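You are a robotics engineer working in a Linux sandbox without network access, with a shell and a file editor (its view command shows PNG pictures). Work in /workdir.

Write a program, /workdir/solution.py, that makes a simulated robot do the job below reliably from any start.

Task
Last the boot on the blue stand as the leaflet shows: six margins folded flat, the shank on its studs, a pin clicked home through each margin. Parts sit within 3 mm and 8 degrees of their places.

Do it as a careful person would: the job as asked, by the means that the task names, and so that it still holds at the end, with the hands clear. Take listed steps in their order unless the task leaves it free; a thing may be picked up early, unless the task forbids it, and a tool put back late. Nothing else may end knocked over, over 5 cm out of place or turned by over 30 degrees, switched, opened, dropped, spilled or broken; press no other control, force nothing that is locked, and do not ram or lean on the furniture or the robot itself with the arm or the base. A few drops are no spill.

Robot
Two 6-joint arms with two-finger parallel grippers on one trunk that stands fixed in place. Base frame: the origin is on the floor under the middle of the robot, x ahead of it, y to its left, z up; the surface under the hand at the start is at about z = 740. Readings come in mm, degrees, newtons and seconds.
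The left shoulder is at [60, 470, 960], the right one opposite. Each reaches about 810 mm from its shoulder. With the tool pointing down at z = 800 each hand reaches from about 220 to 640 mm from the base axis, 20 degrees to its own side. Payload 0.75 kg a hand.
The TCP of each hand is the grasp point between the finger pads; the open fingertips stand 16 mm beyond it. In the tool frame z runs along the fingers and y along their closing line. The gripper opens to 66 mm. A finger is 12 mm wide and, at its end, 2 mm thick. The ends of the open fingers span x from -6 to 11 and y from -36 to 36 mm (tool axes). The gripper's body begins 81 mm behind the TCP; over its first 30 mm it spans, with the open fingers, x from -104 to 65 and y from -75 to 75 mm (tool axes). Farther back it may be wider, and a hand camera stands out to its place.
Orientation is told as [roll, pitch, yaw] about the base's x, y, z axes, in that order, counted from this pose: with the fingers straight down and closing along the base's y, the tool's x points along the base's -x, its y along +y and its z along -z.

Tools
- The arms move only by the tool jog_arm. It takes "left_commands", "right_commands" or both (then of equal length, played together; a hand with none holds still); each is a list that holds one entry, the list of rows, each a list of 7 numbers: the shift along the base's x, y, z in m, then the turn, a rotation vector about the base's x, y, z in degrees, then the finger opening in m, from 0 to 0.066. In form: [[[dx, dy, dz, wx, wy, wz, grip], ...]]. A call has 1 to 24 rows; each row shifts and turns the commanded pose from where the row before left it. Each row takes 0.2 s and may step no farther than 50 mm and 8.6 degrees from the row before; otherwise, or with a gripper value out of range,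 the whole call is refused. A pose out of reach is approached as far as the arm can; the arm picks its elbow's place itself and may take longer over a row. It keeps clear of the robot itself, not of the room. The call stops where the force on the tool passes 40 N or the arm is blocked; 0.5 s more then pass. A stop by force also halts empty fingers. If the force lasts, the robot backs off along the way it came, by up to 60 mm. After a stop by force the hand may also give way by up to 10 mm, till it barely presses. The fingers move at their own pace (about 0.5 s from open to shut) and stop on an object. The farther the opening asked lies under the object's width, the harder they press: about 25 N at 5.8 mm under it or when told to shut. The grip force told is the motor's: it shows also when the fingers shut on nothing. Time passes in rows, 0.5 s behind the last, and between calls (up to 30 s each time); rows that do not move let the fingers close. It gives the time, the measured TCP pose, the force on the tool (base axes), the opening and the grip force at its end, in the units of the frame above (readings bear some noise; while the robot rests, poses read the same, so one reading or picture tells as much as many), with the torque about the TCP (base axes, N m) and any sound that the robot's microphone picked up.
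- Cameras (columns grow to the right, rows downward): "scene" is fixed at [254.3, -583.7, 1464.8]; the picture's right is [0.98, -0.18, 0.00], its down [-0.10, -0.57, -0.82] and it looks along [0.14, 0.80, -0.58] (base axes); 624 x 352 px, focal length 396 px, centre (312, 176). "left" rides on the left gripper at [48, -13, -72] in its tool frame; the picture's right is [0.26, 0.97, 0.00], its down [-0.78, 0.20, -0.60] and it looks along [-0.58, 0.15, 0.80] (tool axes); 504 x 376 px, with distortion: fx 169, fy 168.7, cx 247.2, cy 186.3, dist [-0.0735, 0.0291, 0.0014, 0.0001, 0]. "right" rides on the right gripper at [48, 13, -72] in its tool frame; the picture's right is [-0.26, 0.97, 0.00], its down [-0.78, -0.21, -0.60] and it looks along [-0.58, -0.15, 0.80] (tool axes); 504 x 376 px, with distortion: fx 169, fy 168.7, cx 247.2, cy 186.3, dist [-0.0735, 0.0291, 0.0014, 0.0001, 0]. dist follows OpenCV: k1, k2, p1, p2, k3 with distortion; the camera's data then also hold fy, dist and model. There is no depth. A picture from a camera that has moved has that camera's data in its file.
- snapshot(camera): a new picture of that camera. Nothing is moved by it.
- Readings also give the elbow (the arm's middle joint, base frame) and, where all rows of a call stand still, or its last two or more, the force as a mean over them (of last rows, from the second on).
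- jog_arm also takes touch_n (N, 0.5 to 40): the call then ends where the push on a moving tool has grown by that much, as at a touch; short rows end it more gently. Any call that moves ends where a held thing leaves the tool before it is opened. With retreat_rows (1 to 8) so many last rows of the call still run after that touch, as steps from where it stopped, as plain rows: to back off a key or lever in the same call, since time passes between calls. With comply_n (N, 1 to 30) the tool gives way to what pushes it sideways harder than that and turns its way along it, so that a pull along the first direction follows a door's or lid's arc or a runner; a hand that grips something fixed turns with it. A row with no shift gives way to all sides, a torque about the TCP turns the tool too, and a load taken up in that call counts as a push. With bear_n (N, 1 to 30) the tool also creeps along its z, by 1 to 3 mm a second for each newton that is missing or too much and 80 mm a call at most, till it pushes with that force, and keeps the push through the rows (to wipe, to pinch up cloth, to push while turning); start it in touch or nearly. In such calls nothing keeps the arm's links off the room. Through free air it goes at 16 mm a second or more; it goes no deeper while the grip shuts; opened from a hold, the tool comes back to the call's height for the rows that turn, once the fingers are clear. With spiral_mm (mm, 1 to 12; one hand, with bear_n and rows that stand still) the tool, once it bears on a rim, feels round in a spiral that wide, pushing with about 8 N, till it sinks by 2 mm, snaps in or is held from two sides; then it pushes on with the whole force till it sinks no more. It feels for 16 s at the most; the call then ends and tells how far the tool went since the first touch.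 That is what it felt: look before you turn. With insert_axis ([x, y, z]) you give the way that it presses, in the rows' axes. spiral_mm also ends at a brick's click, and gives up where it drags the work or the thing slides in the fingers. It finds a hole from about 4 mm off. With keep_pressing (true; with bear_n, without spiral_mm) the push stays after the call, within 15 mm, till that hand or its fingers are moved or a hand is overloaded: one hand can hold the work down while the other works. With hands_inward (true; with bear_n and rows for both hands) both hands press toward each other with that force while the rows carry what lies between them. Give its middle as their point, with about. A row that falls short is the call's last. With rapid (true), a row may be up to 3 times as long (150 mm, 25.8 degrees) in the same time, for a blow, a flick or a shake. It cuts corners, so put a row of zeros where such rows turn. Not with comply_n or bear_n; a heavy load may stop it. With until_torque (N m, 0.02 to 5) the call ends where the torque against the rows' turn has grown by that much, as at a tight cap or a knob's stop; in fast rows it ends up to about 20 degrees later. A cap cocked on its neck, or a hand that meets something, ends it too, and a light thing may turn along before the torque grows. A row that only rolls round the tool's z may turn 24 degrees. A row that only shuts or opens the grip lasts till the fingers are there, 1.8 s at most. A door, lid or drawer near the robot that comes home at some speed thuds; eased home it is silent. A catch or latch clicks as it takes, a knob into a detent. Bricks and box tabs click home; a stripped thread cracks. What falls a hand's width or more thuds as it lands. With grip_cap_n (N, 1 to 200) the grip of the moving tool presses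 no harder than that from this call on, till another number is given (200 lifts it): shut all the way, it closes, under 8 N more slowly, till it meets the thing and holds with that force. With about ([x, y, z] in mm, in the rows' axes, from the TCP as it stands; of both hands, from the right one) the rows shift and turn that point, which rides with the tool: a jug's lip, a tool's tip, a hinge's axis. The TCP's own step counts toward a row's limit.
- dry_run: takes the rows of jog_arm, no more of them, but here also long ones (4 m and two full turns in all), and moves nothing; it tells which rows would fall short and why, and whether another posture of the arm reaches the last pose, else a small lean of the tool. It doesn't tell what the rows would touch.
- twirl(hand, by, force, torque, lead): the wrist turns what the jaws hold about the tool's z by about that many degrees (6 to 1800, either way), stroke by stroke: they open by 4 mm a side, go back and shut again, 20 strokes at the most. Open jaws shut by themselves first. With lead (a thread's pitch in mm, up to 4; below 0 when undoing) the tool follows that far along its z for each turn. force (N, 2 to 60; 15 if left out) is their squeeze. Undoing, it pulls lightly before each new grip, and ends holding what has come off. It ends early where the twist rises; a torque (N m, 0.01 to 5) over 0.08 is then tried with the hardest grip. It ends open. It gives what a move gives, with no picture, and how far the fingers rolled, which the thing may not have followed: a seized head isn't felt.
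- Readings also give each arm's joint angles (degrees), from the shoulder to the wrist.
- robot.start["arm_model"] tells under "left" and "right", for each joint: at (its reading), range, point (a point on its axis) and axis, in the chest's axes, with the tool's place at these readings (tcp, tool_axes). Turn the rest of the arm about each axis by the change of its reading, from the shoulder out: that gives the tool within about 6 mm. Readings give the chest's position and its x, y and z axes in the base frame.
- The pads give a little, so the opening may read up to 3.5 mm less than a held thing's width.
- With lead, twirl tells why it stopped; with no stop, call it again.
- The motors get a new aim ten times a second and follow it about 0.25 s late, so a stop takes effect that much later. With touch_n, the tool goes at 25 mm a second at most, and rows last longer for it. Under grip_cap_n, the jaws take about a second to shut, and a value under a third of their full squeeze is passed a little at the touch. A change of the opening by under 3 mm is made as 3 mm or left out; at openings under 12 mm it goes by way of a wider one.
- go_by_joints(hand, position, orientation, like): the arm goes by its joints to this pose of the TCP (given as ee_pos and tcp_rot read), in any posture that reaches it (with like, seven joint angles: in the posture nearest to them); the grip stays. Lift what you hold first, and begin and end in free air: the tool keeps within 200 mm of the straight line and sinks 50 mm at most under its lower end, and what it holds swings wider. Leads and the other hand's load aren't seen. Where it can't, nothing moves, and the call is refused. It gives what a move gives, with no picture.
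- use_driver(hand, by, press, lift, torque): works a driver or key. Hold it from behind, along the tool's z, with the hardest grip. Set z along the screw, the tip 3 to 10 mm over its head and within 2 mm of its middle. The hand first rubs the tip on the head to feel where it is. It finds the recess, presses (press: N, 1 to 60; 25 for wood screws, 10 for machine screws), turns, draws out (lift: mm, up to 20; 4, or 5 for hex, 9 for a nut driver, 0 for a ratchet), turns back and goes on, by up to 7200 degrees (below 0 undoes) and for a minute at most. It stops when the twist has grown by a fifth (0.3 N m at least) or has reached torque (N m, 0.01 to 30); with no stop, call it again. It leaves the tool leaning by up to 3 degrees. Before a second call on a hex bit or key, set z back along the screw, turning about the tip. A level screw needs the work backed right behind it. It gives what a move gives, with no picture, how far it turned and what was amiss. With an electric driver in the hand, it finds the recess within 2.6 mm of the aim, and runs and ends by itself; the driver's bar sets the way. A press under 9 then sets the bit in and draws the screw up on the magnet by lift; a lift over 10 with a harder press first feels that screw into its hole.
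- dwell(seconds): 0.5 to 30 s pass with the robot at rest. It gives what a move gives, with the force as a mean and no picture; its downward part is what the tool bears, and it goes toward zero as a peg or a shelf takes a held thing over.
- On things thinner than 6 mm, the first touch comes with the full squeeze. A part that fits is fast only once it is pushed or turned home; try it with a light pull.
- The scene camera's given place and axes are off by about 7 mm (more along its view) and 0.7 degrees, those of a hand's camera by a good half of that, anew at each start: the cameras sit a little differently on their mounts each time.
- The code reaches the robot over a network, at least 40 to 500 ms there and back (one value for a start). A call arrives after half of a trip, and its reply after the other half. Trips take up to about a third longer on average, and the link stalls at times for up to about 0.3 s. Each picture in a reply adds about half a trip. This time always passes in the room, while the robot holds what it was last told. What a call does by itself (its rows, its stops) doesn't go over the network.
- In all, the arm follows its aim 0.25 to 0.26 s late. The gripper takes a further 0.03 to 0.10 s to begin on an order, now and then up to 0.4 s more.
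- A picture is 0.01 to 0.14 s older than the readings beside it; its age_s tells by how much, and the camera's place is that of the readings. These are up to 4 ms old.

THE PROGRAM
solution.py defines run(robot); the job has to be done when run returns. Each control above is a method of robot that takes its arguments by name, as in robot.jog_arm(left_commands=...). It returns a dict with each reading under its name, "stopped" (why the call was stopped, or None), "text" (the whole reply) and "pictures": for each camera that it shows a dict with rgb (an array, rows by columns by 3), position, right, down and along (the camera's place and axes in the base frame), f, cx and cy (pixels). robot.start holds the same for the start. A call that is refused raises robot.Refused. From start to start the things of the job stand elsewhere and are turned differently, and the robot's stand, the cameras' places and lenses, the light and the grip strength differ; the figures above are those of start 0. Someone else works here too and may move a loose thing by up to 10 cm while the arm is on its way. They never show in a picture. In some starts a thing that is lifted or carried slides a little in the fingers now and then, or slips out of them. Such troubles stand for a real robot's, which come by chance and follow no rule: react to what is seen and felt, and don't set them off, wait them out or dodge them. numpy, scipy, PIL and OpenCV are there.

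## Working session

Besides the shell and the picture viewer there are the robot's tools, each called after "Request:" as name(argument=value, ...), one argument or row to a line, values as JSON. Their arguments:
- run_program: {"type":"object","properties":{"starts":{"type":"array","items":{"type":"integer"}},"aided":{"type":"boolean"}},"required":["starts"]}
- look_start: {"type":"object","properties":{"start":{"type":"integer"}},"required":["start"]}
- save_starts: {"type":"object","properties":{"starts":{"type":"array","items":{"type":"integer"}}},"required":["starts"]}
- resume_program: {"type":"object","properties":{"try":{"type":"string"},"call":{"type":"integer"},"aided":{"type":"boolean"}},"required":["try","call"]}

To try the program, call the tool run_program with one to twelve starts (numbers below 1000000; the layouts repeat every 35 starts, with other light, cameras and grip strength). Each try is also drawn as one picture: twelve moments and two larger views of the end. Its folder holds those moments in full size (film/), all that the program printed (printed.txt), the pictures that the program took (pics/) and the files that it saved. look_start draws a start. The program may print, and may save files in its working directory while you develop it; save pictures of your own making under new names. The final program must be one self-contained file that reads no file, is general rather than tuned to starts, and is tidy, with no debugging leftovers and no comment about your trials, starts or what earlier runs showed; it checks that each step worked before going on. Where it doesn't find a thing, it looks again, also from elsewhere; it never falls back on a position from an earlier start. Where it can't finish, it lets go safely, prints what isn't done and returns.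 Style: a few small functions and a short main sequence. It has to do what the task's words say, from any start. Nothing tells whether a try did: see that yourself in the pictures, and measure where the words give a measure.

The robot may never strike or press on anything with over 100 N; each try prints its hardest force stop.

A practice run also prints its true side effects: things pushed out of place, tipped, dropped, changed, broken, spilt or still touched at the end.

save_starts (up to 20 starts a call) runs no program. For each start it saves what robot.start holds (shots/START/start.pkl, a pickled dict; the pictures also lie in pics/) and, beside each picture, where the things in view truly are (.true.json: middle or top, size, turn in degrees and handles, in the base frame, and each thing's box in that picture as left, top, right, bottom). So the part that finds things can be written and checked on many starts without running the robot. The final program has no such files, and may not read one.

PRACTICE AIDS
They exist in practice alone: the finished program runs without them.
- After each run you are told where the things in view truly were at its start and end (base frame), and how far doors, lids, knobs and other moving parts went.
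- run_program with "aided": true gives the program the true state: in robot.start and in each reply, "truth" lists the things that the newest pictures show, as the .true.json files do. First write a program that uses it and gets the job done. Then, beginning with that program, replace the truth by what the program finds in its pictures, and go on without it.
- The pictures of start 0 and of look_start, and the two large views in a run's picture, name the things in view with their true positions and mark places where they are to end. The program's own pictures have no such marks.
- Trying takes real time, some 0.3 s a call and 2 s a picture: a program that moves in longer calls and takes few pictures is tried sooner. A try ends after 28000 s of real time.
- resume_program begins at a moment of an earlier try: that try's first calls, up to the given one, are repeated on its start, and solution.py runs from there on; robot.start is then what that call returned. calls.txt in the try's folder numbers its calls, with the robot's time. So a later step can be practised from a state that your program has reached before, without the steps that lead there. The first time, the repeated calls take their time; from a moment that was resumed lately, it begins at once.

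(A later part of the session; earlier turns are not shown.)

Request:
run_program(
  starts=[647,682,717,474,509,613,648,632,639,653,657,659],
  aided=true,
)

```text
start 647: the program ran to its end; ended at 1600 s after 856 calls; force stops 0; side effects: none; picture: runs/038_start647/film.png
truly, at the start (base frame, mm): steel shank middle [543.0, -20.0, 762.0], turned -90.0 degrees; red lasting pin middle [356.0, 180.0, 746.0], turned -88.0 degrees; red lasting pin middle [583.0, 60.0, 746.0], turned -174.0 degrees; red lasting pin middle [496.0, -178.0, 746.0], turned -78.0 degrees; red lasting pin middle [509.0, -60.0, 752.0], turned 171.0 degrees; red lasting pin middle [492.0, 10.0, 764.0], turned 173.0 degrees; red lasting pin middle [467.0, -123.0, 746.0], turned 179.0 degrees; near ball margin middle [474.0, 171.0, 926.0], turned to 77.9 degrees (shut 0.0, open 80.0); near waist margin middle [480.0, 224.0, 926.0], turned to 75.9 degrees (shut 0.0, open 80.0); near heel margin middle [484.0, 277.0, 926.0], turned to 77.1 degrees (shut 0.0, open 80.0); far ball margin middle [550.0, 171.0, 926.0], turned to 76.6 degrees (shut 0.0, open 80.0); far waist margin middle [546.0, 224.0, 926.0], turned to 74.1 degrees (shut 0.0, open 80.0); far heel margin middle [542.0, 277.0, 926.0], turned to 74.5 degrees (shut 0.0, open 80.0); pin block middle [498.0, -20.0, 750.0], turned -90.0 degrees; orange heel lift middle [510.0, -270.0, 744.0], turned -88.0 degrees
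truly, at the end (base frame, mm): steel shank middle [514.0, 244.0, 919.0], turned -90.0 degrees; red lasting pin middle [540.0, 171.0, 923.0], turned 88.0 degrees; red lasting pin middle [537.0, 224.0, 923.0], turned -101.0 degrees; red lasting pin middle [484.0, 171.0, 923.0], turned 59.0 degrees; red lasting pin middle [493.0, 277.0, 923.0], turned 118.0 degrees; red lasting pin middle [489.0, 225.0, 923.0], turned 82.0 degrees; red lasting pin middle [533.0, 277.0, 923.0], turned 105.0 degrees; near heel margin middle [491.0, 277.0, 917.0], turned to -0.0 degrees (shut 0.0, open 80.0); press bar middle [388.0, -545.0, 746.0], turned -90.0 degrees; brown heel lift middle [419.0, -360.0, 744.0], turned -100.0 degrees; far heel margin middle [535.0, 277.0, 917.0], turned to -0.0 degrees (shut 0.0, open 80.0); near waist margin middle [487.0, 223.0, 917.0], turned to -0.0 degrees (shut 0.0, open 80.0); far waist margin middle [539.0, 223.0, 917.0], turned to -0.0 degrees (shut 0.0, open 80.0); near ball margin middle [482.0, 171.0, 917.0], turned to -0.0 degrees (shut 0.0, open 80.0); orange heel lift middle [510.0, -270.0, 744.0], turned -88.0 degrees; far ball margin middle [543.0, 171.0, 917.0], turned to -0.0 degrees (shut 0.0, open 80.0)
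truly, parts that move: near ball margin turns from 0 (shut) to 80 (open) degrees: 77.9 at the start, -0 to 77.9 on the way, -0 at the end; near waist margin turns from 0 (shut) to 80 (open) degrees: 75.9 at the start, -0 to 75.9 on the way, -0 at the end; near heel margin turns from 0 (shut) to 80 (open) degrees: 77.1 at the start, -0 to 77.1 on the way, -0 at the end; far ball margin turns from 0 (shut) to 80 (open) degrees: 76.6 at the start, -0 to 76.6 on the way, -0 at the end; far waist margin turns from 0 (shut) to 80 (open) degrees: 74.1 at the start, -0 to 74.1 on the way, -0 at the end; far heel margin turns from 0 (shut) to 80 (open) degrees: 74.5 at the start, -0 to 74.5 on the way, -0 at the end
 final [[-19.4, 52.5, 12.2], [25.0, -0.6, 10.3], [-24.1, 0.6, 12.1], [20.7, 52.7, 11.7], [27.5, -53.5, 11.8], [-27.5, -55.7, 11.3]]
[810 1511s] survey v132 shank [507.2 -20.8 762. ] y-93 e0 block [510.  -20.4 762. ] y-92 e0 pins []
[822 1530s] shift_block h88 t15 tip [407.7 -14.5 775.3]
[851 1588s] final [[-19.5, 52.3, 12.1], [24.8, -0.9, 9.9], [20.6, 52.4, 11.8], [-24.3, 0.5, 12.2], [-27.8, -55.8, 11.3], [27.2, -54.0, 11.6]]
[851 1588s] survey v145 shank [507.2 -20.8 762. ] y-93 e0 block [538.7 -18.3 762. ] y-92 e0 pins []
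[856 1600s] DONE
[856 1600s] END real 1002 s, cpu 52 s, 146 pictures

start 682: the program ran to its end; ended at 1764 s after 905 calls; force stops 0; side effects: none; picture: runs/038_start682/film.png
truly, at the start (base frame, mm): steel shank middle [543.0, -20.0, 762.0], turned -90.0 degrees; red lasting pin middle [356.0, 180.0, 746.0], turned -88.0 degrees; red lasting pin middle [583.0, 60.0, 746.0], turned -174.0 degrees; red lasting pin middle [496.0, -178.0, 746.0], turned -78.0 degrees; red lasting pin middle [509.0, -60.0, 752.0], turned 171.0 degrees; red lasting pin middle [492.0, 10.0, 764.0], turned 173.0 degrees; red lasting pin middle [467.0, -123.0, 746.0], turned 179.0 degrees; near ball margin middle [474.0, 171.0, 926.0], turned to 77.9 degrees (shut 0.0, open 80.0); near waist margin middle [480.0, 224.0, 926.0], turned to 75.9 degrees (shut 0.0, open 80.0); near heel margin middle [484.0, 277.0, 926.0], turned to 77.1 degrees (shut 0.0, open 80.0); far ball margin middle [550.0, 171.0, 926.0], turned to 76.6 degrees (shut 0.0, open 80.0); far waist margin middle [546.0, 224.0, 926.0], turned to 74.1 degrees (shut 0.0, open 80.0); far heel margin middle [542.0, 277.0, 926.0], turned to 74.5 degrees (shut 0.0, open 80.0); pin block middle [498.0, -20.0, 750.0], turned -90.0 degrees
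truly, at the end (base frame, mm): steel shank middle [514.0, 243.0, 919.0], turned 90.0 degrees; red lasting pin middle [540.0, 171.0, 923.0], turned 89.0 degrees; red lasting pin middle [537.0, 224.0, 923.0], turned -145.0 degrees; red lasting pin middle [484.0, 171.0, 923.0], turned 98.0 degrees; red lasting pin middle [489.0, 224.0, 923.0], turned 99.0 degrees; red lasting pin middle [493.0, 277.0, 923.0], turned 100.0 degrees; red lasting pin middle [533.0, 277.0, 923.0], turned 130.0 degrees; near heel margin middle [491.0, 277.0, 917.0], turned to -0.0 degrees (shut 0.0, open 80.0); press bar middle [388.0, -545.0, 746.0], turned -90.0 degrees; brown heel lift middle [419.0, -360.0, 744.0], turned -100.0 degrees; far heel margin middle [535.0, 277.0, 917.0], turned to -0.0 degrees (shut 0.0, open 80.0); near waist margin middle [487.0, 223.0, 917.0], turned to -0.0 degrees (shut 0.0, open 80.0); far waist margin middle [539.0, 223.0, 917.0], turned to -0.0 degrees (shut 0.0, open 80.0); orange flannel middle [454.0, 609.0, 759.0], its own corners [[369.0, 605.0, 741.0], [462.0, 541.0, 742.0], [558.0, 608.0, 742.0], [392.0, 697.0, 745.0]], 30% lying open; near ball margin middle [482.0, 171.0, 917.0], turned to -0.0 degrees (shut 0.0, open 80.0); far ball margin middle [543.0, 171.0, 917.0], turned to -0.0 degrees (shut 0.0, open 80.0)
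truly, parts that move: near ball margin turns from 0 (shut) to 80 (open) degrees: 77.9 at the start, -0 to 77.9 on the way, -0 at the end; near waist margin turns from 0 (shut) to 80 (open) degrees: 75.9 at the start, -0 to 75.9 on the way, -0 at the end; near heel margin turns from 0 (shut) to 80 (open) degrees: 77.1 at the start, -0 to 77.1 on the way, -0 at the end; far ball margin turns from 0 (shut) to 80 (open) degrees: 76.6 at the start, -0 to 76.6 on the way, -0 at the end; far waist margin turns from 0 (shut) to 80 (open) degrees: 74.1 at the start, -0 to 74.1 on the way, -0 at the end; far heel margin turns from 0 (shut) to 80 (open) degrees: 74.5 at the start, -0 to 74.5 on the way, -0 at the end
3.4], [-23.8, 0.2, 12.5], [-19.9, 53.1, 12.1], [-14.8, -388.3, 1.4], [27.8, -53.7, 12.3]]
[859 1674s] survey v159 shank [352.   -6.7 742. ] y-63 e0 block [511.2 -26.8 762. ] y-94 e0 pins []
[871 1693s] shift_block h86 t14 tip [406.5 -23.2 770.4]
[888 1729s] cheapest cost 13.6 (the left camera gets no view)
[900 1752s] final [[23.3, 0.5, 14.0], [-28.8, -53.5, 13.5], [-23.7, 0.2, 12.6], [-19.8, 53.1, 12.2], [28.2, -54.0, 12.5]]
[900 1752s] survey v172 shank [352.   -6.7 742. ] y-63 e0 block [538.3 -25.7 762. ] y-94 e0 pins []
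[905 1764s] DONE
[905 1764s] END real 1059 s, cpu 60 s, 173 pictures

start 717: the program ran to its end; ended at 1669 s after 919 calls; force stops 0; side effects: none; picture: runs/038_start717/film.png
truly, at the start (base frame, mm): steel shank middle [543.0, -20.0, 762.0], turned -90.0 degrees; red lasting pin middle [356.0, 180.0, 746.0], turned -88.0 degrees; red lasting pin middle [583.0, 60.0, 746.0], turned -174.0 degrees; red lasting pin middle [496.0, -178.0, 746.0], turned -78.0 degrees; red lasting pin middle [509.0, -59.0, 752.0], turned 171.0 degrees; red lasting pin middle [492.0, 10.0, 764.0], turned 173.0 degrees; red lasting pin middle [467.0, -123.0, 746.0], turned 179.0 degrees; near ball margin middle [474.0, 171.0, 926.0], turned to 77.9 degrees (shut 0.0, open 80.0); near waist margin middle [480.0, 224.0, 926.0], turned to 75.9 degrees (shut 0.0, open 80.0); near heel margin middle [484.0, 277.0, 926.0], turned to 77.1 degrees (shut 0.0, open 80.0); far ball margin middle [550.0, 171.0, 926.0], turned to 76.6 degrees (shut 0.0, open 80.0); far waist margin middle [546.0, 224.0, 926.0], turned to 74.1 degrees (shut 0.0, open 80.0); far heel margin middle [542.0, 277.0, 926.0], turned to 74.5 degrees (shut 0.0, open 80.0); pin block middle [498.0, -20.0, 750.0], turned -90.0 degrees
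truly, at the end (base frame, mm): steel shank middle [514.0, 243.0, 919.0], turned -90.0 degrees; red lasting pin middle [541.0, 172.0, 923.0], turned 89.0 degrees; red lasting pin middle [537.0, 225.0, 923.0], turned 76.0 degrees; red lasting pin middle [533.0, 277.0, 923.0], turned 137.0 degrees; red lasting pin middle [493.0, 277.0, 923.0], turned 101.0 degrees; red lasting pin middle [489.0, 225.0, 923.0], turned 96.0 degrees; red lasting pin middle [484.0, 172.0, 923.0], turned 125.0 degrees; near heel margin middle [491.0, 277.0, 917.0], turned to -0.0 degrees (shut 0.0, open 80.0); press bar middle [388.0, -545.0, 746.0], turned -90.0 degrees; brown heel lift middle [419.0, -360.0, 744.0], turned -100.0 degrees; far heel margin middle [535.0, 277.0, 917.0], turned to -0.0 degrees (shut 0.0, open 80.0); near waist margin middle [487.0, 223.0, 917.0], turned to -0.0 degrees (shut 0.0, open 80.0); far waist margin middle [539.0, 223.0, 917.0], turned to -0.0 degrees (shut 0.0, open 80.0); near ball margin middle [482.0, 171.0, 917.0], turned to -0.0 degrees (shut 0.0, open 80.0); orange flannel middle [454.0, 610.0, 759.0], its own corners [[368.0, 605.0, 741.0], [462.0, 541.0, 742.0], [558.0, 608.0, 742.0], [391.0, 697.0, 745.0]], 30% lying open; orange heel lift middle [420.0, -730.0, 744.0], turned -83.0 degrees
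truly, parts that move: near ball margin turns from 0 (shut) to 80 (open) degrees: 77.9 at the start, -0 to 77.9 on the way, -0 at the end; near waist margin turns from 0 (shut) to 80 (open) degrees: 75.9 at the start, -0 to 75.9 on the way, -0 at the end; near heel margin turns from 0 (shut) to 80 (open) degrees: 77.1 at the start, -0 to 77.1 on the way, -0 at the end; far ball margin turns from 0 (shut) to 80 (open) degrees: 76.6 at the start, -0 to 76.6 on the way, -0 at the end; far waist margin turns from 0 (shut) to 80 (open) degrees: 74.1 at the start, -0 to 74.1 on the way, -0 at the end; far heel margin turns from 0 (shut) to 80 (open) degrees: 74.5 at the start, -0 to 74.5 on the way, -0 at the end
final [[27.1, -52.2, 11.9], [-20.5, 52.7, 12.0], [23.5, -0.0, 12.3], [-24.0, 0.4, 11.8], [-29.2, -53.0, 12.2], [19.9, 52.6, 11.6]]
[870 1577s] survey v136 shank [509.2 -20.8 762. ] y-93 e0 block [509.8 -19.8 762. ] y-93 e0 pins []
[885 1598s] shift_block h86 t15 tip [407.  -14.7 773.2]
[914 1657s] final [[-20.3, 52.5, 11.9], [27.2, -52.5, 11.8], [23.7, -0.3, 12.0], [-23.8, 0.3, 11.8], [-29.3, -53.1, 12.2], [19.9, 52.6, 11.7]]
[914 1657s] survey v149 shank [509.2 -20.8 762. ] y-93 e0 block [539.3 -18.8 762. ] y-93 e0 pins []
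[919 1669s] DONE
[919 1669s] END real 1044 s, cpu 50 s, 150 pictures

start 474: the program ran to its end; ended at 2622 s after 1272 calls; force stops 0; side effects: none; picture: runs/038_start474/film.png
truly, at the start (base frame, mm): steel shank middle [547.0, -5.0, 762.0], turned -83.0 degrees; red lasting pin middle [384.0, -32.0, 746.0], turned 30.0 degrees; red lasting pin middle [455.0, -128.0, 746.0], turned -17.0 degrees; red lasting pin middle [644.0, 73.0, 746.0], turned 100.0 degrees; red lasting pin middle [364.0, 5.0, 746.0], turned -5.0 degrees; red lasting pin middle [510.0, 22.0, 752.0], turned 15.0 degrees; red lasting pin middle [350.0, 205.0, 746.0], turned -112.0 degrees; near ball margin middle [474.0, 171.0, 926.0], turned to 77.9 degrees (shut 0.0, open 80.0); near waist margin middle [480.0, 224.0, 926.0], turned to 75.9 degrees (shut 0.0, open 80.0); near heel margin middle [484.0, 277.0, 926.0], turned to 77.1 degrees (shut 0.0, open 80.0); far ball margin middle [550.0, 171.0, 926.0], turned to 76.6 degrees (shut 0.0, open 80.0); far waist margin middle [546.0, 224.0, 926.0], turned to 74.1 degrees (shut 0.0, open 80.0); far heel margin middle [542.0, 277.0, 926.0], turned to 74.5 degrees (shut 0.0, open 80.0); pin block middle [502.0, -10.0, 750.0], turned -83.0 degrees; orange heel lift middle [510.0, -270.0, 744.0], turned -88.0 degrees
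truly, at the end (base frame, mm): steel shank middle [513.0, 244.0, 919.0], turned 90.0 degrees; red lasting pin middle [533.0, 276.0, 923.0], turned 97.0 degrees; red lasting pin middle [484.0, 171.0, 923.0], turned 80.0 degrees; red lasting pin middle [537.0, 224.0, 923.0], turned 76.0 degrees; red lasting pin middle [489.0, 224.0, 923.0], turned 73.0 degrees; red lasting pin middle [540.0, 171.0, 923.0], turned 96.0 degrees; press bar middle [388.0, -545.0, 746.0], turned -90.0 degrees; far heel margin middle [535.0, 277.0, 917.0], turned to -0.0 degrees (shut 0.0, open 80.0); near waist margin middle [487.0, 223.0, 917.0], turned to -0.0 degrees (shut 0.0, open 80.0); brown heel lift middle [419.0, -360.0, 744.0], turned -100.0 degrees; far waist margin middle [539.0, 223.0, 917.0], turned to -0.0 degrees (shut 0.0, open 80.0); near ball margin middle [482.0, 171.0, 917.0], turned to -0.0 degrees (shut 0.0, open 80.0); far ball margin middle [543.0, 171.0, 917.0], turned to -0.0 degrees (shut 0.0, open 80.0); orange heel lift middle [419.0, -730.0, 744.0], turned -83.0 degrees; orange heel lift middle [510.0, -270.0, 744.0], turned -88.0 degrees
truly, parts that move: near ball margin turns from 0 (shut) to 80 (open) degrees: 77.9 at the start, -0 to 77.9 on the way, -0 at the end; near waist margin turns from 0 (shut) to 80 (open) degrees: 75.9 at the start, -0 to 75.9 on the way, -0 at the end; near heel margin turns from 0 (shut) to 80 (open) degrees: 77.1 at the start, -0 to 77.1 on the way, -0 at the end; far ball margin turns from 0 (shut) to 80 (open) degrees: 76.6 at the start, -0 to 76.6 on the way, -0 at the end; far waist margin turns from 0 (shut) to 80 (open) degrees: 74.1 at the start, -0 to 74.1 on the way, -0 at the end; far heel margin turns from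 0 (shut) to 80 (open) degrees: 74.5 at the start, -0 to 74.5 on the way, -0 at the end
1, -0.2, 12.7], [-29.3, -53.7, 12.9], [-20.0, 52.0, 12.8], [26.9, -52.5, 12.3]]
[1224 2526s] survey v230 shank [513.9  -4.8 762. ] y-87 e0 block [509.3   7.1 762. ] y-80 e0 pins []
[1238 2549s] shift_block h100 t20 tip [408.2 -12.3 775.2]
[1255 2586s] cheapest cost 13.1 (the left camera gets no view)
[1267 2610s] final [[24.1, -0.1, 12.1], [-24.1, -0.1, 12.9], [-29.3, -53.5, 13.2], [-20.0, 52.0, 12.7], [27.4, -53.1, 12.5]]
[1267 2610s] survey v243 shank [513.9  -4.8 762. ] y-87 e0 block [539.8  18.7 762. ] y-79 e0 pins []
[1272 2622s] DONE
[1272 2622s] END real 1565 s, cpu 85 s, 244 pictures

start 509: the program ran to its end; ended at 1678 s after 899 calls; force stops 0; side effects: none; picture: runs/038_start509/film.png
truly, at the start (base frame, mm): steel shank middle [547.0, -5.0, 762.0], turned -83.0 degrees; red lasting pin middle [384.0, -32.0, 746.0], turned 30.0 degrees; red lasting pin middle [455.0, -128.0, 746.0], turned -17.0 degrees; red lasting pin middle [644.0, 73.0, 746.0], turned 100.0 degrees; red lasting pin middle [364.0, 5.0, 746.0], turned -5.0 degrees; red lasting pin middle [510.0, 22.0, 752.0], turned 15.0 degrees; red lasting pin middle [350.0, 205.0, 746.0], turned -112.0 degrees; near ball margin middle [474.0, 171.0, 926.0], turned to 77.9 degrees (shut 0.0, open 80.0); near waist margin middle [480.0, 224.0, 926.0], turned to 75.9 degrees (shut 0.0, open 80.0); near heel margin middle [484.0, 277.0, 926.0], turned to 77.1 degrees (shut 0.0, open 80.0); far ball margin middle [550.0, 171.0, 926.0], turned to 76.6 degrees (shut 0.0, open 80.0); far waist margin middle [546.0, 224.0, 926.0], turned to 74.1 degrees (shut 0.0, open 80.0); far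 heel margin middle [542.0, 277.0, 926.0], turned to 74.5 degrees (shut 0.0, open 80.0); pin block middle [502.0, -10.0, 750.0], turned -83.0 degrees; orange heel lift middle [510.0, -270.0, 744.0], turned -88.0 degrees
truly, at the end (base frame, mm): steel shank middle [514.0, 244.0, 919.0], turned -90.0 degrees; red lasting pin middle [533.0, 276.0, 923.0], turned 58.0 degrees; red lasting pin middle [489.0, 224.0, 923.0], turned 106.0 degrees; red lasting pin middle [484.0, 171.0, 923.0], turned -11.0 degrees; red lasting pin middle [537.0, 224.0, 923.0], turned 103.0 degrees; red lasting pin middle [493.0, 277.0, 923.0], turned 9.0 degrees; red lasting pin middle [540.0, 171.0, 923.0], turned 80.0 degrees; near heel margin middle [491.0, 277.0, 917.0], turned to -0.0 degrees (shut 0.0, open 80.0); press bar middle [388.0, -545.0, 746.0], turned -90.0 degrees; far heel margin middle [535.0, 277.0, 917.0], turned to -0.0 degrees (shut 0.0, open 80.0); brown heel lift middle [419.0, -360.0, 744.0], turned -100.0 degrees; near waist margin middle [487.0, 223.0, 917.0], turned to -0.0 degrees (shut 0.0, open 80.0); far waist margin middle [539.0, 223.0, 917.0], turned to -0.0 degrees (shut 0.0, open 80.0); near ball margin middle [482.0, 171.0, 917.0], turned to -0.0 degrees (shut 0.0, open 80.0); orange flannel middle [454.0, 609.0, 759.0], its own corners [[369.0, 605.0, 741.0], [462.0, 541.0, 742.0], [558.0, 608.0, 742.0], [392.0, 697.0, 745.0]], 30% lying open; far ball margin middle [543.0, 171.0, 917.0], turned to -0.0 degrees (shut 0.0, open 80.0)
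truly, parts that move: near ball margin turns from 0 (shut) to 80 (open) degrees: 77.9 at the start, -0 to 77.9 on the way, -0 at the end; near waist margin turns from 0 (shut) to 80 (open) degrees: 75.9 at the start, -0 to 75.9 on the way, -0 at the end; near heel margin turns from 0 (shut) to 80 (open) degrees: 77.1 at the start, -0 to 77.1 on the way, -0 at the end; far ball margin turns from 0 (shut) to 80 (open) degrees: 76.6 at the start, -0 to 76.6 on the way, -0 at the end; far waist margin turns from 0 (shut) to 80 (open) degrees: 74.1 at the start, -0 to 74.1 on the way, -0 at the end; far heel margin turns from 0 (shut) to 80 (open) degrees: 74.5 at the start, -0 to 74.5 on the way, -0 at the end
 12.0]]
[854 1593s] final [[-24.6, -0.3, 12.5], [-19.9, 52.7, 12.6], [24.6, -0.5, 11.9], [27.9, -53.7, 11.5], [20.5, 52.0, 12.6]]
[854 1593s] survey v147 shank [515.3  -8.9 762. ] y-87 e0 block [516.9 -21.5 762. ] y-87 e0 pins []
[865 1610s] shift_block h92 t15 tip [414.  -25.5 778.7]
[894 1666s] final [[-24.7, -0.6, 12.2], [-19.5, 52.6, 11.8], [24.7, -0.6, 11.6], [27.9, -53.8, 11.1], [20.6, 52.0, 12.5], [-28.6, -54.1, 11.5]]
[894 1666s] survey v160 shank [515.3  -8.9 762. ] y-87 e0 block [547.  -15.4 762. ] y-86 e0 pins []
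[899 1678s] DONE
[899 1678s] END real 1035 s, cpu 60 s, 161 pictures

start 613: the program ran to its end; ended at 1984 s after 1034 calls; force stops 0; side effects: none; picture: runs/038_start613/film.png
truly, at the start (base frame, mm): steel shank middle [493.0, -70.0, 762.0], turned -90.0 degrees; red lasting pin middle [561.0, -187.0, 746.0], turned -151.0 degrees; red lasting pin middle [500.0, -169.0, 746.0], turned 62.0 degrees; red lasting pin middle [300.0, 41.0, 746.0], turned -180.0 degrees; red lasting pin middle [348.0, 60.0, 746.0], turned -13.0 degrees; red lasting pin middle [337.0, -53.0, 746.0], turned 63.0 degrees; near ball margin middle [424.0, 121.0, 926.0], turned to 77.9 degrees (shut 0.0, open 80.0); near waist margin middle [430.0, 174.0, 926.0], turned to 75.9 degrees (shut 0.0, open 80.0); near heel margin middle [434.0, 227.0, 926.0], turned to 77.1 degrees (shut 0.0, open 80.0); far ball margin middle [500.0, 121.0, 926.0], turned to 76.6 degrees (shut 0.0, open 80.0); far waist margin middle [496.0, 174.0, 926.0], turned to 74.1 degrees (shut 0.0, open 80.0); far heel margin middle [492.0, 227.0, 926.0], turned to 74.5 degrees (shut 0.0, open 80.0); pin block middle [448.0, -70.0, 750.0], turned -90.0 degrees; orange heel lift middle [460.0, -320.0, 744.0], turned -88.0 degrees
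truly, at the end (base frame, mm): steel shank middle [463.0, 193.0, 919.0], turned -89.0 degrees; red lasting pin middle [443.0, 227.0, 923.0], turned 80.0 degrees; red lasting pin middle [439.0, 174.0, 923.0], turned 104.0 degrees; red lasting pin middle [487.0, 174.0, 923.0], turned 82.0 degrees; red lasting pin middle [490.0, 122.0, 923.0], turned 83.0 degrees; red lasting pin middle [434.0, 122.0, 923.0], turned 90.0 degrees; red lasting pin middle [483.0, 227.0, 923.0], turned 100.0 degrees; near heel margin middle [441.0, 227.0, 917.0], turned to -0.0 degrees (shut 0.0, open 80.0); far heel margin middle [485.0, 227.0, 917.0], turned to -0.0 degrees (shut 0.0, open 80.0); brown heel lift middle [369.0, -410.0, 744.0], turned -100.0 degrees; near waist margin middle [437.0, 173.0, 917.0], turned to -0.0 degrees (shut 0.0, open 80.0); press bar middle [338.0, -595.0, 746.0], turned -90.0 degrees; far waist margin middle [489.0, 173.0, 917.0], turned to -0.0 degrees (shut 0.0, open 80.0); near ball margin middle [432.0, 121.0, 917.0], turned to -0.0 degrees (shut 0.0, open 80.0); orange heel lift middle [460.0, -320.0, 744.0], turned -88.0 degrees; far ball margin middle [493.0, 121.0, 917.0], turned to -0.0 degrees (shut 0.0, open 80.0)
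truly, parts that move: near ball margin turns from 0 (shut) to 80 (open) degrees: 77.9 at the start, -0 to 77.9 on the way, -0 at the end; near waist margin turns from 0 (shut) to 80 (open) degrees: 75.9 at the start, -0 to 75.9 on the way, -0 at the end; near heel margin turns from 0 (shut) to 80 (open) degrees: 77.1 at the start, -0 to 77.1 on the way, -0 at the end; far ball margin turns from 0 (shut) to 80 (open) degrees: 76.6 at the start, -0 to 76.6 on the way, -0 at the end; far waist margin turns from 0 (shut) to 80 (open) degrees: 74.1 at the start, -0 to 74.1 on the way, -0 at the end; far heel margin turns from 0 (shut) to 80 (open) degrees: 74.5 at the start, -0 to 74.5 on the way, -0 at the end
t90
[1004 1939s] spot_pin v164 by [-0.   0.3 -0. ] at [455.6 227.3 957.2] TRUE [446.0, 227.0, 958.0] y80.0 t2
[1017 1954s] spot_pin v165 by [ 0.5 -0.2  0. ] at [451.3 227.3 926.1] TRUE [443.0, 227.0, 927.0] y80.0 t1
[1019 1957s] TEXT ['heard: snap']
[1020 1958s]   depth -1.1
[1020 1958s] pin_sinks True h-89 t55 from [0.1 0.1] to [0.  0.2] 6:5.9 9:4.6 12:3.9 15:1.1 18:-0.5 18:-0.6
[1029 1974s] final [[20.8, 52.9, 11.8], [24.0, -0.1, 12.3], [-23.9, -0.1, 12.6], [-28.8, -55.4, 10.3], [-19.8, 53.4, 12.9], [27.3, -52.9, 11.9]]
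[1034 1984s] DONE
[1034 1984s] END real 1184 s, cpu 73 s, 169 pictures

start 648: the program ran to its end; ended at 2211 s after 1021 calls; force stops 0; side effects: none; picture: runs/038_start648/film.png
truly, at the start (base frame, mm): steel shank middle [493.0, -70.0, 762.0], turned -90.0 degrees; red lasting pin middle [561.0, -187.0, 746.0], turned -151.0 degrees; red lasting pin middle [500.0, -169.0, 746.0], turned 62.0 degrees; red lasting pin middle [300.0, 41.0, 746.0], turned -180.0 degrees; red lasting pin middle [348.0, 60.0, 746.0], turned -13.0 degrees; red lasting pin middle [337.0, -53.0, 746.0], turned 63.0 degrees; near ball margin middle [424.0, 121.0, 926.0], turned to 77.9 degrees (shut 0.0, open 80.0); near waist margin middle [430.0, 174.0, 926.0], turned to 75.9 degrees (shut 0.0, open 80.0); near heel margin middle [434.0, 227.0, 926.0], turned to 77.1 degrees (shut 0.0, open 80.0); far ball margin middle [500.0, 121.0, 926.0], turned to 76.6 degrees (shut 0.0, open 80.0); far waist margin middle [496.0, 174.0, 926.0], turned to 74.1 degrees (shut 0.0, open 80.0); far heel margin middle [492.0, 227.0, 926.0], turned to 74.5 degrees (shut 0.0, open 80.0); pin block middle [448.0, -70.0, 750.0], turned -90.0 degrees; orange heel lift middle [460.0, -320.0, 744.0], turned -88.0 degrees
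truly, at the end (base frame, mm): steel shank middle [529.0, -41.0, 744.0], turned -89.0 degrees; red lasting pin middle [561.0, -187.0, 746.0], turned -151.0 degrees; red lasting pin middle [500.0, -169.0, 746.0], turned 62.0 degrees; red lasting pin middle [567.0, 80.0, 746.0], turned -76.0 degrees; red lasting pin middle [300.0, 41.0, 746.0], turned -180.0 degrees; red lasting pin middle [348.0, 60.0, 746.0], turned -13.0 degrees; red lasting pin middle [337.0, -53.0, 746.0], turned 63.0 degrees; near heel margin middle [441.0, 227.0, 917.0], turned to -0.0 degrees (shut 0.0, open 80.0); far heel margin middle [485.0, 227.0, 918.0], turned to 0.2 degrees (shut 0.0, open 80.0); brown heel lift middle [369.0, -410.0, 744.0], turned -100.0 degrees; near waist margin middle [437.0, 173.0, 917.0], turned to -0.0 degrees (shut 0.0, open 80.0); press bar middle [338.0, -595.0, 746.0], turned -90.0 degrees; far waist margin middle [489.0, 173.0, 917.0], turned to -0.0 degrees (shut 0.0, open 80.0); near ball margin middle [432.0, 121.0, 917.0], turned to -0.0 degrees (shut 0.0, open 80.0); orange heel lift middle [460.0, -320.0, 744.0], turned -88.0 degrees; far ball margin middle [493.0, 121.0, 919.0], turned to 7.4 degrees (shut 0.0, open 80.0)
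truly, parts that move: near ball margin turns from 0 (shut) to 80 (open) degrees: 77.9 at the start, -0 to 77.9 on the way, -0 at the end; near waist margin turns from 0 (shut) to 80 (open) degrees: 75.9 at the start, -0 to 75.9 on the way, -0 at the end; near heel margin turns from 0 (shut) to 80 (open) degrees: 77.1 at the start, -0 to 77.1 on the way, -0 at the end; far ball margin turns from 0 (shut) to 80 (open) degrees: 76.6 at the start, -0 to 76.6 on the way, 7.4 at the end; far waist margin turns from 0 (shut) to 80 (open) degrees: 74.1 at the start, -0 to 74.1 on the way, -0 at the end; far heel margin turns from 0 (shut) to 80 (open) degrees: 74.5 at the start, -0 to 74.5 on the way, 0.2 at the end
block [550.3 351.5 762. ] y-27 e0 pins [[569.0, -185.0, 746.0], [310.0, 42.0, 747.0], [499.0, -174.0, 747.0], [571.0, 85.0, 747.0], [339.0, -57.0, 747.0], [348.0, 63.0, 747.0]]
[1016 2199s]   best_shank 2 0.66 [475.7 234.5 919. ] y-91 e0
[1016 2199s]   best_shank 2 0.64 [476.2 234.  920. ] y-90 e0
[1016 2199s]   TROUBLE in locate_shank the shank is not plain to see
set_shank, attempt 8: the shank is not plain to see
Stopped, as the shank is not plain to see. Not done: the shank, 6 of the pins, putting the block back.
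[1021 2211s] NOT DONE
[1021 2211s] END real 1275 s, cpu 147 s, 340 pictures

start 632: the program ran to its end; ended at 1845 s after 898 calls; force stops 4, the hardest at 40 N; side effects: none; picture: runs/038_start632/film.png
truly, at the start (base frame, mm): steel shank middle [475.0, -90.0, 762.0], turned -87.0 degrees; red lasting pin middle [407.0, 48.0, 750.0], turned -144.0 degrees; red lasting pin middle [286.0, 0.0, 746.0], turned -175.0 degrees; red lasting pin middle [445.0, -209.0, 746.0], turned -38.0 degrees; red lasting pin middle [517.0, -198.0, 746.0], turned 174.0 degrees; red lasting pin middle [539.0, -56.0, 746.0], turned -90.0 degrees; near ball margin middle [424.0, 121.0, 926.0], turned to 77.9 degrees (shut 0.0, open 80.0); near waist margin middle [430.0, 174.0, 926.0], turned to 75.9 degrees (shut 0.0, open 80.0); near heel margin middle [434.0, 227.0, 926.0], turned to 77.1 degrees (shut 0.0, open 80.0); far ball margin middle [500.0, 121.0, 926.0], turned to 76.6 degrees (shut 0.0, open 80.0); far waist margin middle [496.0, 174.0, 926.0], turned to 74.1 degrees (shut 0.0, open 80.0); far heel margin middle [492.0, 227.0, 926.0], turned to 74.5 degrees (shut 0.0, open 80.0); pin block middle [430.0, -93.0, 750.0], turned -87.0 degrees; orange heel lift middle [460.0, -320.0, 744.0], turned -88.0 degrees
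truly, at the end (base frame, mm): steel shank middle [463.0, 194.0, 919.0], turned -90.0 degrees; red lasting pin middle [483.0, 227.0, 923.0], turned 97.0 degrees; red lasting pin middle [490.0, 121.0, 923.0], turned 85.0 degrees; red lasting pin middle [487.0, 175.0, 923.0], turned 168.0 degrees; red lasting pin middle [434.0, 121.0, 924.0], turned 78.0 degrees; red lasting pin middle [439.0, 175.0, 923.0], turned -79.0 degrees; red lasting pin middle [443.0, 227.0, 923.0], turned 80.0 degrees; near heel margin middle [441.0, 227.0, 917.0], turned to -0.0 degrees (shut 0.0, open 80.0); brown heel lift middle [369.0, -410.0, 744.0], turned -100.0 degrees; orange flannel middle [404.0, 560.0, 759.0], its own corners [[318.0, 555.0, 741.0], [412.0, 491.0, 742.0], [508.0, 558.0, 742.0], [341.0, 647.0, 745.0]], 30% lying open; press bar middle [338.0, -595.0, 746.0], turned -90.0 degrees; far heel margin middle [485.0, 227.0, 917.0], turned to -0.0 degrees (shut 0.0, open 80.0); near waist margin middle [437.0, 173.0, 917.0], turned to -0.0 degrees (shut 0.0, open 80.0); orange heel lift middle [460.0, -320.0, 744.0], turned -88.0 degrees; far waist margin middle [489.0, 173.0, 917.0], turned to -0.0 degrees (shut 0.0, open 80.0); near ball margin middle [432.0, 121.0, 917.0], turned to -0.0 degrees (shut 0.0, open 80.0)
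truly, parts that move: near ball margin turns from 0 (shut) to 80 (open) degrees: 77.9 at the start, -0 to 77.9 on the way, -0 at the end; near waist margin turns from 0 (shut) to 80 (open) degrees: 75.9 at the start, -0 to 75.9 on the way, -0 at the end; near heel margin turns from 0 (shut) to 80 (open) degrees: 77.1 at the start, -0 to 77.1 on the way, -0 at the end; far ball margin turns from 0 (shut) to 80 (open) degrees: 76.6 at the start, -0 to 76.6 on the way, -0 at the end; far waist margin turns from 0 (shut) to 80 (open) degrees: 74.1 at the start, -0 to 74.1 on the way, -0 at the end; far heel margin turns from 0 (shut) to 80 (open) degrees: 74.5 at the start, -0 to 74.5 on the way, -0 at the end
746.0] y-50.0 t90
[873 1800s] spot_pin v143 by [-1.5  0.2  0. ] at [450.4 225.7 957.7] TRUE [443.0, 224.0, 957.0] y81.0 t1
[881 1811s] spot_pin v144 by [ 0.8 -0.2 -0. ] at [449.6 227.5 926. ] TRUE [443.0, 226.0, 927.0] y80.0 t2
[882 1813s] TEXT ['heard: snap']
[883 1815s]   depth -0.4
[883 1815s] pin_sinks True h-89 t56 from [ 0.  -0.6] to [ 1.  -0.3] 6:6.4 9:4.8 12:4.1 15:0.5 15:0.4
[892 1832s] final [[21.3, 52.3, 12.0], [24.2, -0.0, 12.1], [-24.1, -0.3, 12.2], [-28.0, -57.6, 9.8], [27.7, -53.9, 12.1], [-19.8, 52.3, 12.6]]
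[898 1844s] DONE
[898 1844s] END real 1106 s, cpu 61 s, 148 pictures

start 639: the program ran to its end; ended at 1106 s after 552 calls; force stops 0; side effects: none; picture: runs/038_start639/film.png
truly, at the start (base frame, mm): steel shank middle [456.0, 33.0, 762.0], turned -90.0 degrees; red lasting pin middle [312.0, 140.0, 746.0], turned 80.0 degrees; red lasting pin middle [265.0, -36.0, 746.0], turned 165.0 degrees; red lasting pin middle [420.0, 64.0, 752.0], turned 162.0 degrees; red lasting pin middle [525.0, -29.0, 746.0], turned -36.0 degrees; red lasting pin middle [270.0, 52.0, 746.0], turned -163.0 degrees; red lasting pin middle [333.0, 264.0, 746.0], turned 89.0 degrees; near heel margin middle [384.0, 327.0, 926.0], turned to 77.1 degrees (shut 0.0, open 80.0); near waist margin middle [380.0, 274.0, 926.0], turned to 75.9 degrees (shut 0.0, open 80.0); far heel margin middle [442.0, 327.0, 926.0], turned to 74.5 degrees (shut 0.0, open 80.0); far waist margin middle [446.0, 274.0, 926.0], turned to 74.1 degrees (shut 0.0, open 80.0); near ball margin middle [374.0, 221.0, 926.0], turned to 77.9 degrees (shut 0.0, open 80.0); far ball margin middle [450.0, 221.0, 926.0], turned to 76.6 degrees (shut 0.0, open 80.0); pin block middle [411.0, 33.0, 750.0], turned -90.0 degrees; orange heel lift middle [410.0, -220.0, 744.0], turned -88.0 degrees; brown heel lift middle [319.0, -310.0, 744.0], turned -100.0 degrees
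truly, at the end (base frame, mm): steel shank middle [414.0, 293.0, 919.0], turned 90.0 degrees; red lasting pin middle [433.0, 327.0, 923.0], turned 92.0 degrees; red lasting pin middle [440.0, 221.0, 923.0], turned 75.0 degrees; red lasting pin middle [393.0, 327.0, 923.0], turned 101.0 degrees; red lasting pin middle [389.0, 274.0, 923.0], turned 96.0 degrees; red lasting pin middle [437.0, 274.0, 923.0], turned 89.0 degrees; red lasting pin middle [384.0, 222.0, 923.0], turned 147.0 degrees; near heel margin middle [391.0, 327.0, 917.0], turned to -0.0 degrees (shut 0.0, open 80.0); far heel margin middle [436.0, 327.0, 917.0], turned to -0.0 degrees (shut 0.0, open 80.0); near waist margin middle [387.0, 273.0, 917.0], turned to -0.0 degrees (shut 0.0, open 80.0); far waist margin middle [439.0, 273.0, 917.0], turned to -0.0 degrees (shut 0.0, open 80.0); near ball margin middle [382.0, 221.0, 917.0], turned to -0.0 degrees (shut 0.0, open 80.0); press bar middle [288.0, -495.0, 746.0], turned -90.0 degrees; far ball margin middle [443.0, 221.0, 917.0], turned to -0.0 degrees (shut 0.0, open 80.0); brown heel lift middle [319.0, -310.0, 744.0], turned -100.0 degrees; orange flannel middle [355.0, 659.0, 759.0], its own corners [[269.0, 655.0, 741.0], [362.0, 591.0, 742.0], [458.0, 658.0, 742.0], [292.0, 747.0, 745.0]], 30% lying open
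truly, parts that move: near heel margin turns from 0 (shut) to 80 (open) degrees: 77.1 at the start, -0 to 77.1 on the way, -0 at the end; near waist margin turns from 0 (shut) to 80 (open) degrees: 75.9 at the start, -0 to 75.9 on the way, -0 at the end; far heel margin turns from 0 (shut) to 80 (open) degrees: 74.5 at the start, -0 to 74.5 on the way, -0 at the end; far waist margin turns from 0 (shut) to 80 (open) degrees: 74.1 at the start, -0 to 74.1 on the way, -0 at the end; near ball margin turns from 0 (shut) to 80 (open) degrees: 77.9 at the start, -0 to 77.9 on the way, -0 at the end; far ball margin turns from 0 (shut) to 80 (open) degrees: 76.6 at the start, -0 to 76.6 on the way, -0 at the end
 spot_pin v76 by [-0.2  0.3 -0. ] at [389.6 328.7 955.9] TRUE [395.0, 326.0, 956.0] y101.0 t1
[531 1067s] spot_pin v77 by [ 0.2 -0.  -0. ] at [387.2 329.5 928.7] TRUE [393.0, 327.0, 929.0] y102.0 t1
[536 1074s] TEXT ['heard: snap']
[537 1076s]   depth -1.1
[537 1076s] pin_sinks True h-90 t56 from [-0.3  1. ] to [-0.4  1.5] 6:8.3 9:7.4 12:5.8 15:4.6 18:3.7 21:3.3 24:1.4 27:-0.8 21:-0.9
[546 1094s] final [[20.6, 52.8, 12.4], [24.2, -0.4, 12.6], [-20.7, 53.5, 13.5], [-23.8, -0.3, 12.5], [-28.0, -54.7, 10.9], [26.9, -53.4, 13.2]]
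[552 1106s] DONE
[552 1106s] END real 656 s, cpu 34 s, 81 pictures

start 653: the program ran to its end; ended at 1082 s after 588 calls; force stops 0; side effects: none; picture: runs/038_start653/film.png
truly, at the start (base frame, mm): steel shank middle [543.0, -20.0, 762.0], turned -90.0 degrees; red lasting pin middle [387.0, 13.0, 746.0], turned 1.0 degrees; red lasting pin middle [521.0, -109.0, 746.0], turned 15.0 degrees; red lasting pin middle [392.0, 125.0, 746.0], turned 16.0 degrees; red lasting pin middle [344.0, -113.0, 746.0], turned 21.0 degrees; red lasting pin middle [505.0, 8.0, 752.0], turned -174.0 degrees; red lasting pin middle [411.0, -110.0, 746.0], turned -161.0 degrees; near ball margin middle [474.0, 171.0, 926.0], turned to 77.9 degrees (shut 0.0, open 80.0); near waist margin middle [480.0, 224.0, 926.0], turned to 75.9 degrees (shut 0.0, open 80.0); near heel margin middle [484.0, 277.0, 926.0], turned to 77.1 degrees (shut 0.0, open 80.0); far ball margin middle [550.0, 171.0, 926.0], turned to 76.6 degrees (shut 0.0, open 80.0); far waist margin middle [546.0, 224.0, 926.0], turned to 74.1 degrees (shut 0.0, open 80.0); far heel margin middle [542.0, 277.0, 926.0], turned to 74.5 degrees (shut 0.0, open 80.0); pin block middle [498.0, -20.0, 750.0], turned -90.0 degrees; orange heel lift middle [510.0, -270.0, 744.0], turned -88.0 degrees; brown heel lift middle [419.0, -360.0, 744.0], turned -100.0 degrees
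truly, at the end (base frame, mm): steel shank middle [513.0, 244.0, 919.0], turned 90.0 degrees; red lasting pin middle [537.0, 225.0, 923.0], turned 115.0 degrees; red lasting pin middle [489.0, 224.0, 923.0], turned 77.0 degrees; red lasting pin middle [533.0, 276.0, 923.0], turned 104.0 degrees; red lasting pin middle [541.0, 171.0, 923.0], turned 57.0 degrees; red lasting pin middle [493.0, 277.0, 923.0], turned 127.0 degrees; red lasting pin middle [484.0, 171.0, 923.0], turned 90.0 degrees; near heel margin middle [491.0, 277.0, 917.0], turned to -0.0 degrees (shut 0.0, open 80.0); far heel margin middle [535.0, 277.0, 917.0], turned to -0.0 degrees (shut 0.0, open 80.0); near waist margin middle [487.0, 223.0, 917.0], turned to -0.0 degrees (shut 0.0, open 80.0); press bar middle [388.0, -545.0, 746.0], turned -90.0 degrees; far waist margin middle [539.0, 223.0, 917.0], turned to -0.0 degrees (shut 0.0, open 80.0); near ball margin middle [482.0, 171.0, 917.0], turned to -0.0 degrees (shut 0.0, open 80.0); brown heel lift middle [419.0, -360.0, 744.0], turned -100.0 degrees; far ball margin middle [543.0, 171.0, 917.0], turned to -0.0 degrees (shut 0.0, open 80.0)
truly, parts that move: near ball margin turns from 0 (shut) to 80 (open) degrees: 77.9 at the start, -0 to 77.9 on the way, -0 at the end; near waist margin turns from 0 (shut) to 80 (open) degrees: 75.9 at the start, -0 to 75.9 on the way, -0 at the end; near heel margin turns from 0 (shut) to 80 (open) degrees: 77.1 at the start, -0 to 77.1 on the way, -0 at the end; far ball margin turns from 0 (shut) to 80 (open) degrees: 76.6 at the start, -0 to 76.6 on the way, -0 at the end; far waist margin turns from 0 (shut) to 80 (open) degrees: 74.1 at the start, -0 to 74.1 on the way, -0 at the end; far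 heel margin turns from 0 (shut) to 80 (open) degrees: 74.5 at the start, -0 to 74.5 on the way, -0 at the end
6.0] y102.0 t90
[559 1039s] spot_pin v78 by [-0.   0.3 -0. ] at [492.1 278.9 954.3] TRUE [494.0, 277.0, 954.0] y128.0 t3
[571 1052s] spot_pin v79 by [ 0.2 -0.3  0. ] at [491.2 278.4 927.1] TRUE [493.0, 277.0, 927.0] y128.0 t1
[573 1055s] TEXT ['heard: snap']
[574 1056s]   depth -0.5
[574 1056s] pin_sinks True h-90 t55 from [0.2 0.1] to [0.4 0.4] 6:6.4 9:5.4 12:4.1 15:3.6 18:-0.2 18:-0.3
[583 1072s] final [[20.6, 52.3, 12.6], [-23.7, -0.1, 12.2], [-19.6, 52.7, 12.7], [27.8, -53.0, 12.8], [-25.5, -62.1, 7.1], [25.5, -1.8, 7.9]]
[588 1082s] DONE
[588 1082s] END real 643 s, cpu 33 s, 83 pictures

start 657: the program ran to its end; ended at 1158 s after 563 calls; force stops 0; side effects: none; picture: runs/038_start657/film.png
truly, at the start (base frame, mm): steel shank middle [479.0, -68.0, 762.0], turned -86.0 degrees; red lasting pin middle [359.0, 42.0, 746.0], turned -134.0 degrees; red lasting pin middle [580.0, -87.0, 746.0], turned 163.0 degrees; red lasting pin middle [495.0, -179.0, 746.0], turned 18.0 degrees; red lasting pin middle [443.0, -95.0, 752.0], turned 1.0 degrees; red lasting pin middle [383.0, 147.0, 746.0], turned -63.0 degrees; red lasting pin middle [318.0, 0.0, 746.0], turned 138.0 degrees; near ball margin middle [424.0, 121.0, 926.0], turned to 77.9 degrees (shut 0.0, open 80.0); near waist margin middle [430.0, 174.0, 926.0], turned to 75.9 degrees (shut 0.0, open 80.0); near heel margin middle [434.0, 227.0, 926.0], turned to 77.1 degrees (shut 0.0, open 80.0); far ball margin middle [500.0, 121.0, 926.0], turned to 76.6 degrees (shut 0.0, open 80.0); far waist margin middle [496.0, 174.0, 926.0], turned to 74.1 degrees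 (shut 0.0, open 80.0); far heel margin middle [492.0, 227.0, 926.0], turned to 74.5 degrees (shut 0.0, open 80.0); pin block middle [434.0, -72.0, 750.0], turned -86.0 degrees; orange heel lift middle [460.0, -320.0, 744.0], turned -88.0 degrees
truly, at the end (base frame, mm): steel shank middle [464.0, 193.0, 919.0], turned 90.0 degrees; red lasting pin middle [487.0, 174.0, 923.0], turned 99.0 degrees; red lasting pin middle [439.0, 174.0, 923.0], turned 136.0 degrees; red lasting pin middle [434.0, 121.0, 923.0], turned 123.0 degrees; red lasting pin middle [443.0, 227.0, 923.0], turned -13.0 degrees; red lasting pin middle [483.0, 227.0, 923.0], turned 89.0 degrees; red lasting pin middle [490.0, 122.0, 923.0], turned 91.0 degrees; near heel margin middle [441.0, 227.0, 917.0], turned to -0.0 degrees (shut 0.0, open 80.0); far heel margin middle [485.0, 227.0, 917.0], turned to -0.0 degrees (shut 0.0, open 80.0); near waist margin middle [437.0, 173.0, 917.0], turned to -0.0 degrees (shut 0.0, open 80.0); brown heel lift middle [369.0, -410.0, 744.0], turned -100.0 degrees; press bar middle [338.0, -595.0, 746.0], turned -90.0 degrees; far waist margin middle [489.0, 173.0, 917.0], turned to -0.0 degrees (shut 0.0, open 80.0); near ball margin middle [432.0, 121.0, 917.0], turned to -0.0 degrees (shut 0.0, open 80.0); orange heel lift middle [460.0, -320.0, 744.0], turned -88.0 degrees; far ball margin middle [493.0, 121.0, 917.0], turned to -0.0 degrees (shut 0.0, open 80.0)
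truly, parts that move: near ball margin turns from 0 (shut) to 80 (open) degrees: 77.9 at the start, -0 to 77.9 on the way, -0 at the end; near waist margin turns from 0 (shut) to 80 (open) degrees: 75.9 at the start, -0 to 75.9 on the way, -0 at the end; near heel margin turns from 0 (shut) to 80 (open) degrees: 77.1 at the start, -0 to 77.1 on the way, -0 at the end; far ball margin turns from 0 (shut) to 80 (open) degrees: 76.6 at the start, -0 to 76.6 on the way, -0 at the end; far waist margin turns from 0 (shut) to 80 (open) degrees: 74.1 at the start, -0 to 74.1 on the way, -0 at the end; far heel margin turns from 0 (shut) to 80 (open) degrees: 74.5 at the start, -0 to 74.5 on the way, -0 at the end
.0 t90
[535 1112s] spot_pin v78 by [ 0.5 -0.  -0. ] at [440.2 227.6 955.2] TRUE [444.0, 225.0, 955.0] y-14.0 t2
[545 1124s] spot_pin v79 by [ 0.2 -0.5 -0. ] at [438.5 228.8 927.6] TRUE [443.0, 227.0, 928.0] y-13.0 t1
[548 1129s] TEXT ['heard: snap']
[549 1130s]   depth -1.2
[549 1130s] pin_sinks True h-90 t55 from [1.2 0.5] to [0.2 1.1] 6:7.4 9:4.9 12:4.4 15:3.7 18:2.7 21:-0.8 21:-0.9
[558 1147s] final [[20.3, 52.4, 12.5], [23.7, -0.1, 12.6], [-23.8, -0.6, 13.0], [-20.8, 52.5, 14.4], [26.5, -51.6, 13.2], [-29.1, -54.5, 12.3]]
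[563 1158s] DONE
[563 1158s] END real 685 s, cpu 35 s, 83 pictures

start 659: the program ran to its end; ended at 959 s after 553 calls; force stops 1, the hardest at 47 N; side effects: none; picture: runs/038_start659/film.png
truly, at the start (base frame, mm): steel shank middle [443.0, 80.0, 762.0], turned -90.0 degrees; red lasting pin middle [423.0, 4.0, 746.0], turned 140.0 degrees; red lasting pin middle [281.0, 90.0, 746.0], turned 82.0 degrees; red lasting pin middle [535.0, -8.0, 746.0], turned 118.0 degrees; red lasting pin middle [340.0, 49.0, 764.0], turned 38.0 degrees; red lasting pin middle [528.0, 159.0, 746.0], turned -1.0 degrees; red lasting pin middle [291.0, 146.0, 746.0], turned 63.0 degrees; near waist margin middle [380.0, 324.0, 926.0], turned to 75.9 degrees (shut 0.0, open 80.0); near heel margin middle [384.0, 377.0, 926.0], turned to 77.1 degrees (shut 0.0, open 80.0); near ball margin middle [374.0, 271.0, 926.0], turned to 77.9 degrees (shut 0.0, open 80.0); far waist margin middle [446.0, 324.0, 926.0], turned to 74.1 degrees (shut 0.0, open 80.0); far heel margin middle [442.0, 377.0, 926.0], turned to 74.5 degrees (shut 0.0, open 80.0); far ball margin middle [450.0, 271.0, 926.0], turned to 76.6 degrees (shut 0.0, open 80.0); pin block middle [398.0, 80.0, 750.0], turned -90.0 degrees; orange heel lift middle [410.0, -170.0, 744.0], turned -88.0 degrees; brown heel lift middle [319.0, -260.0, 744.0], turned -100.0 degrees
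truly, at the end (base frame, mm): steel shank middle [413.0, 343.0, 919.0], turned 90.0 degrees; red lasting pin middle [384.0, 272.0, 923.0], turned 99.0 degrees; red lasting pin middle [440.0, 271.0, 923.0], turned 91.0 degrees; red lasting pin middle [389.0, 324.0, 923.0], turned 99.0 degrees; red lasting pin middle [393.0, 377.0, 923.0], turned -38.0 degrees; red lasting pin middle [433.0, 377.0, 923.0], turned 58.0 degrees; red lasting pin middle [437.0, 324.0, 923.0], turned 85.0 degrees; near heel margin middle [391.0, 377.0, 917.0], turned to -0.0 degrees (shut 0.0, open 80.0); far heel margin middle [436.0, 377.0, 917.0], turned to -0.0 degrees (shut 0.0, open 80.0); near waist margin middle [387.0, 323.0, 917.0], turned to -0.0 degrees (shut 0.0, open 80.0); far waist margin middle [439.0, 323.0, 917.0], turned to -0.0 degrees (shut 0.0, open 80.0); near ball margin middle [382.0, 271.0, 917.0], turned to -0.0 degrees (shut 0.0, open 80.0); far ball margin middle [443.0, 271.0, 917.0], turned to -0.0 degrees (shut 0.0, open 80.0); press bar middle [288.0, -445.0, 746.0], turned -90.0 degrees; orange heel lift middle [319.0, -630.0, 744.0], turned -83.0 degrees; orange flannel middle [355.0, 709.0, 759.0], its own corners [[269.0, 705.0, 741.0], [362.0, 641.0, 742.0], [458.0, 708.0, 742.0], [292.0, 797.0, 745.0]], 30% lying open
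truly, parts that move: near waist margin turns from 0 (shut) to 80 (open) degrees: 75.9 at the start, -0 to 75.9 on the way, -0 at the end; near heel margin turns from 0 (shut) to 80 (open) degrees: 77.1 at the start, -0 to 77.1 on the way, -0 at the end; near ball margin turns from 0 (shut) to 80 (open) degrees: 77.9 at the start, -0 to 77.9 on the way, -0 at the end; far waist margin turns from 0 (shut) to 80 (open) degrees: 74.1 at the start, -0 to 74.1 on the way, -0 at the end; far heel margin turns from 0 (shut) to 80 (open) degrees: 74.5 at the start, -0 to 74.5 on the way, -0 at the end; far ball margin turns from 0 (shut) to 80 (open) degrees: 76.6 at the start, -0 to 76.6 on the way, -0 at the end
.0] y38.0 t0
[527 922s] spot_pin v73 by [ 6.7 -0.   0. ] at [397.2 375.7 949.9] TRUE [393.0, 374.0, 950.0] y-38.0 t1
[535 930s] spot_pin v74 by [ 0.5 -0.3 -0. ] at [396.8 377.6 926.4] TRUE [393.0, 376.0, 928.0] y-37.0 t2
[538 934s] TEXT ['heard: snap']
[539 935s]   depth -1.6
[539 935s] pin_sinks True h-90 t34 from [ 0.4 -0.5] to [0.7 0.2] 6:6.6 9:5.0 12:3.9 15:3.5 18:1.4 21:-1.0 21:-1.1
[548 950s] final [[24.2, -0.4, 11.7], [-24.1, -0.9, 12.1], [-20.5, 52.7, 13.2], [20.7, 52.7, 11.8], [-29.4, -53.3, 12.5], [27.3, -53.8, 11.9]]
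[553 959s] DONE
[553 959s] END real 620 s, cpu 33 s, 78 pictures
```

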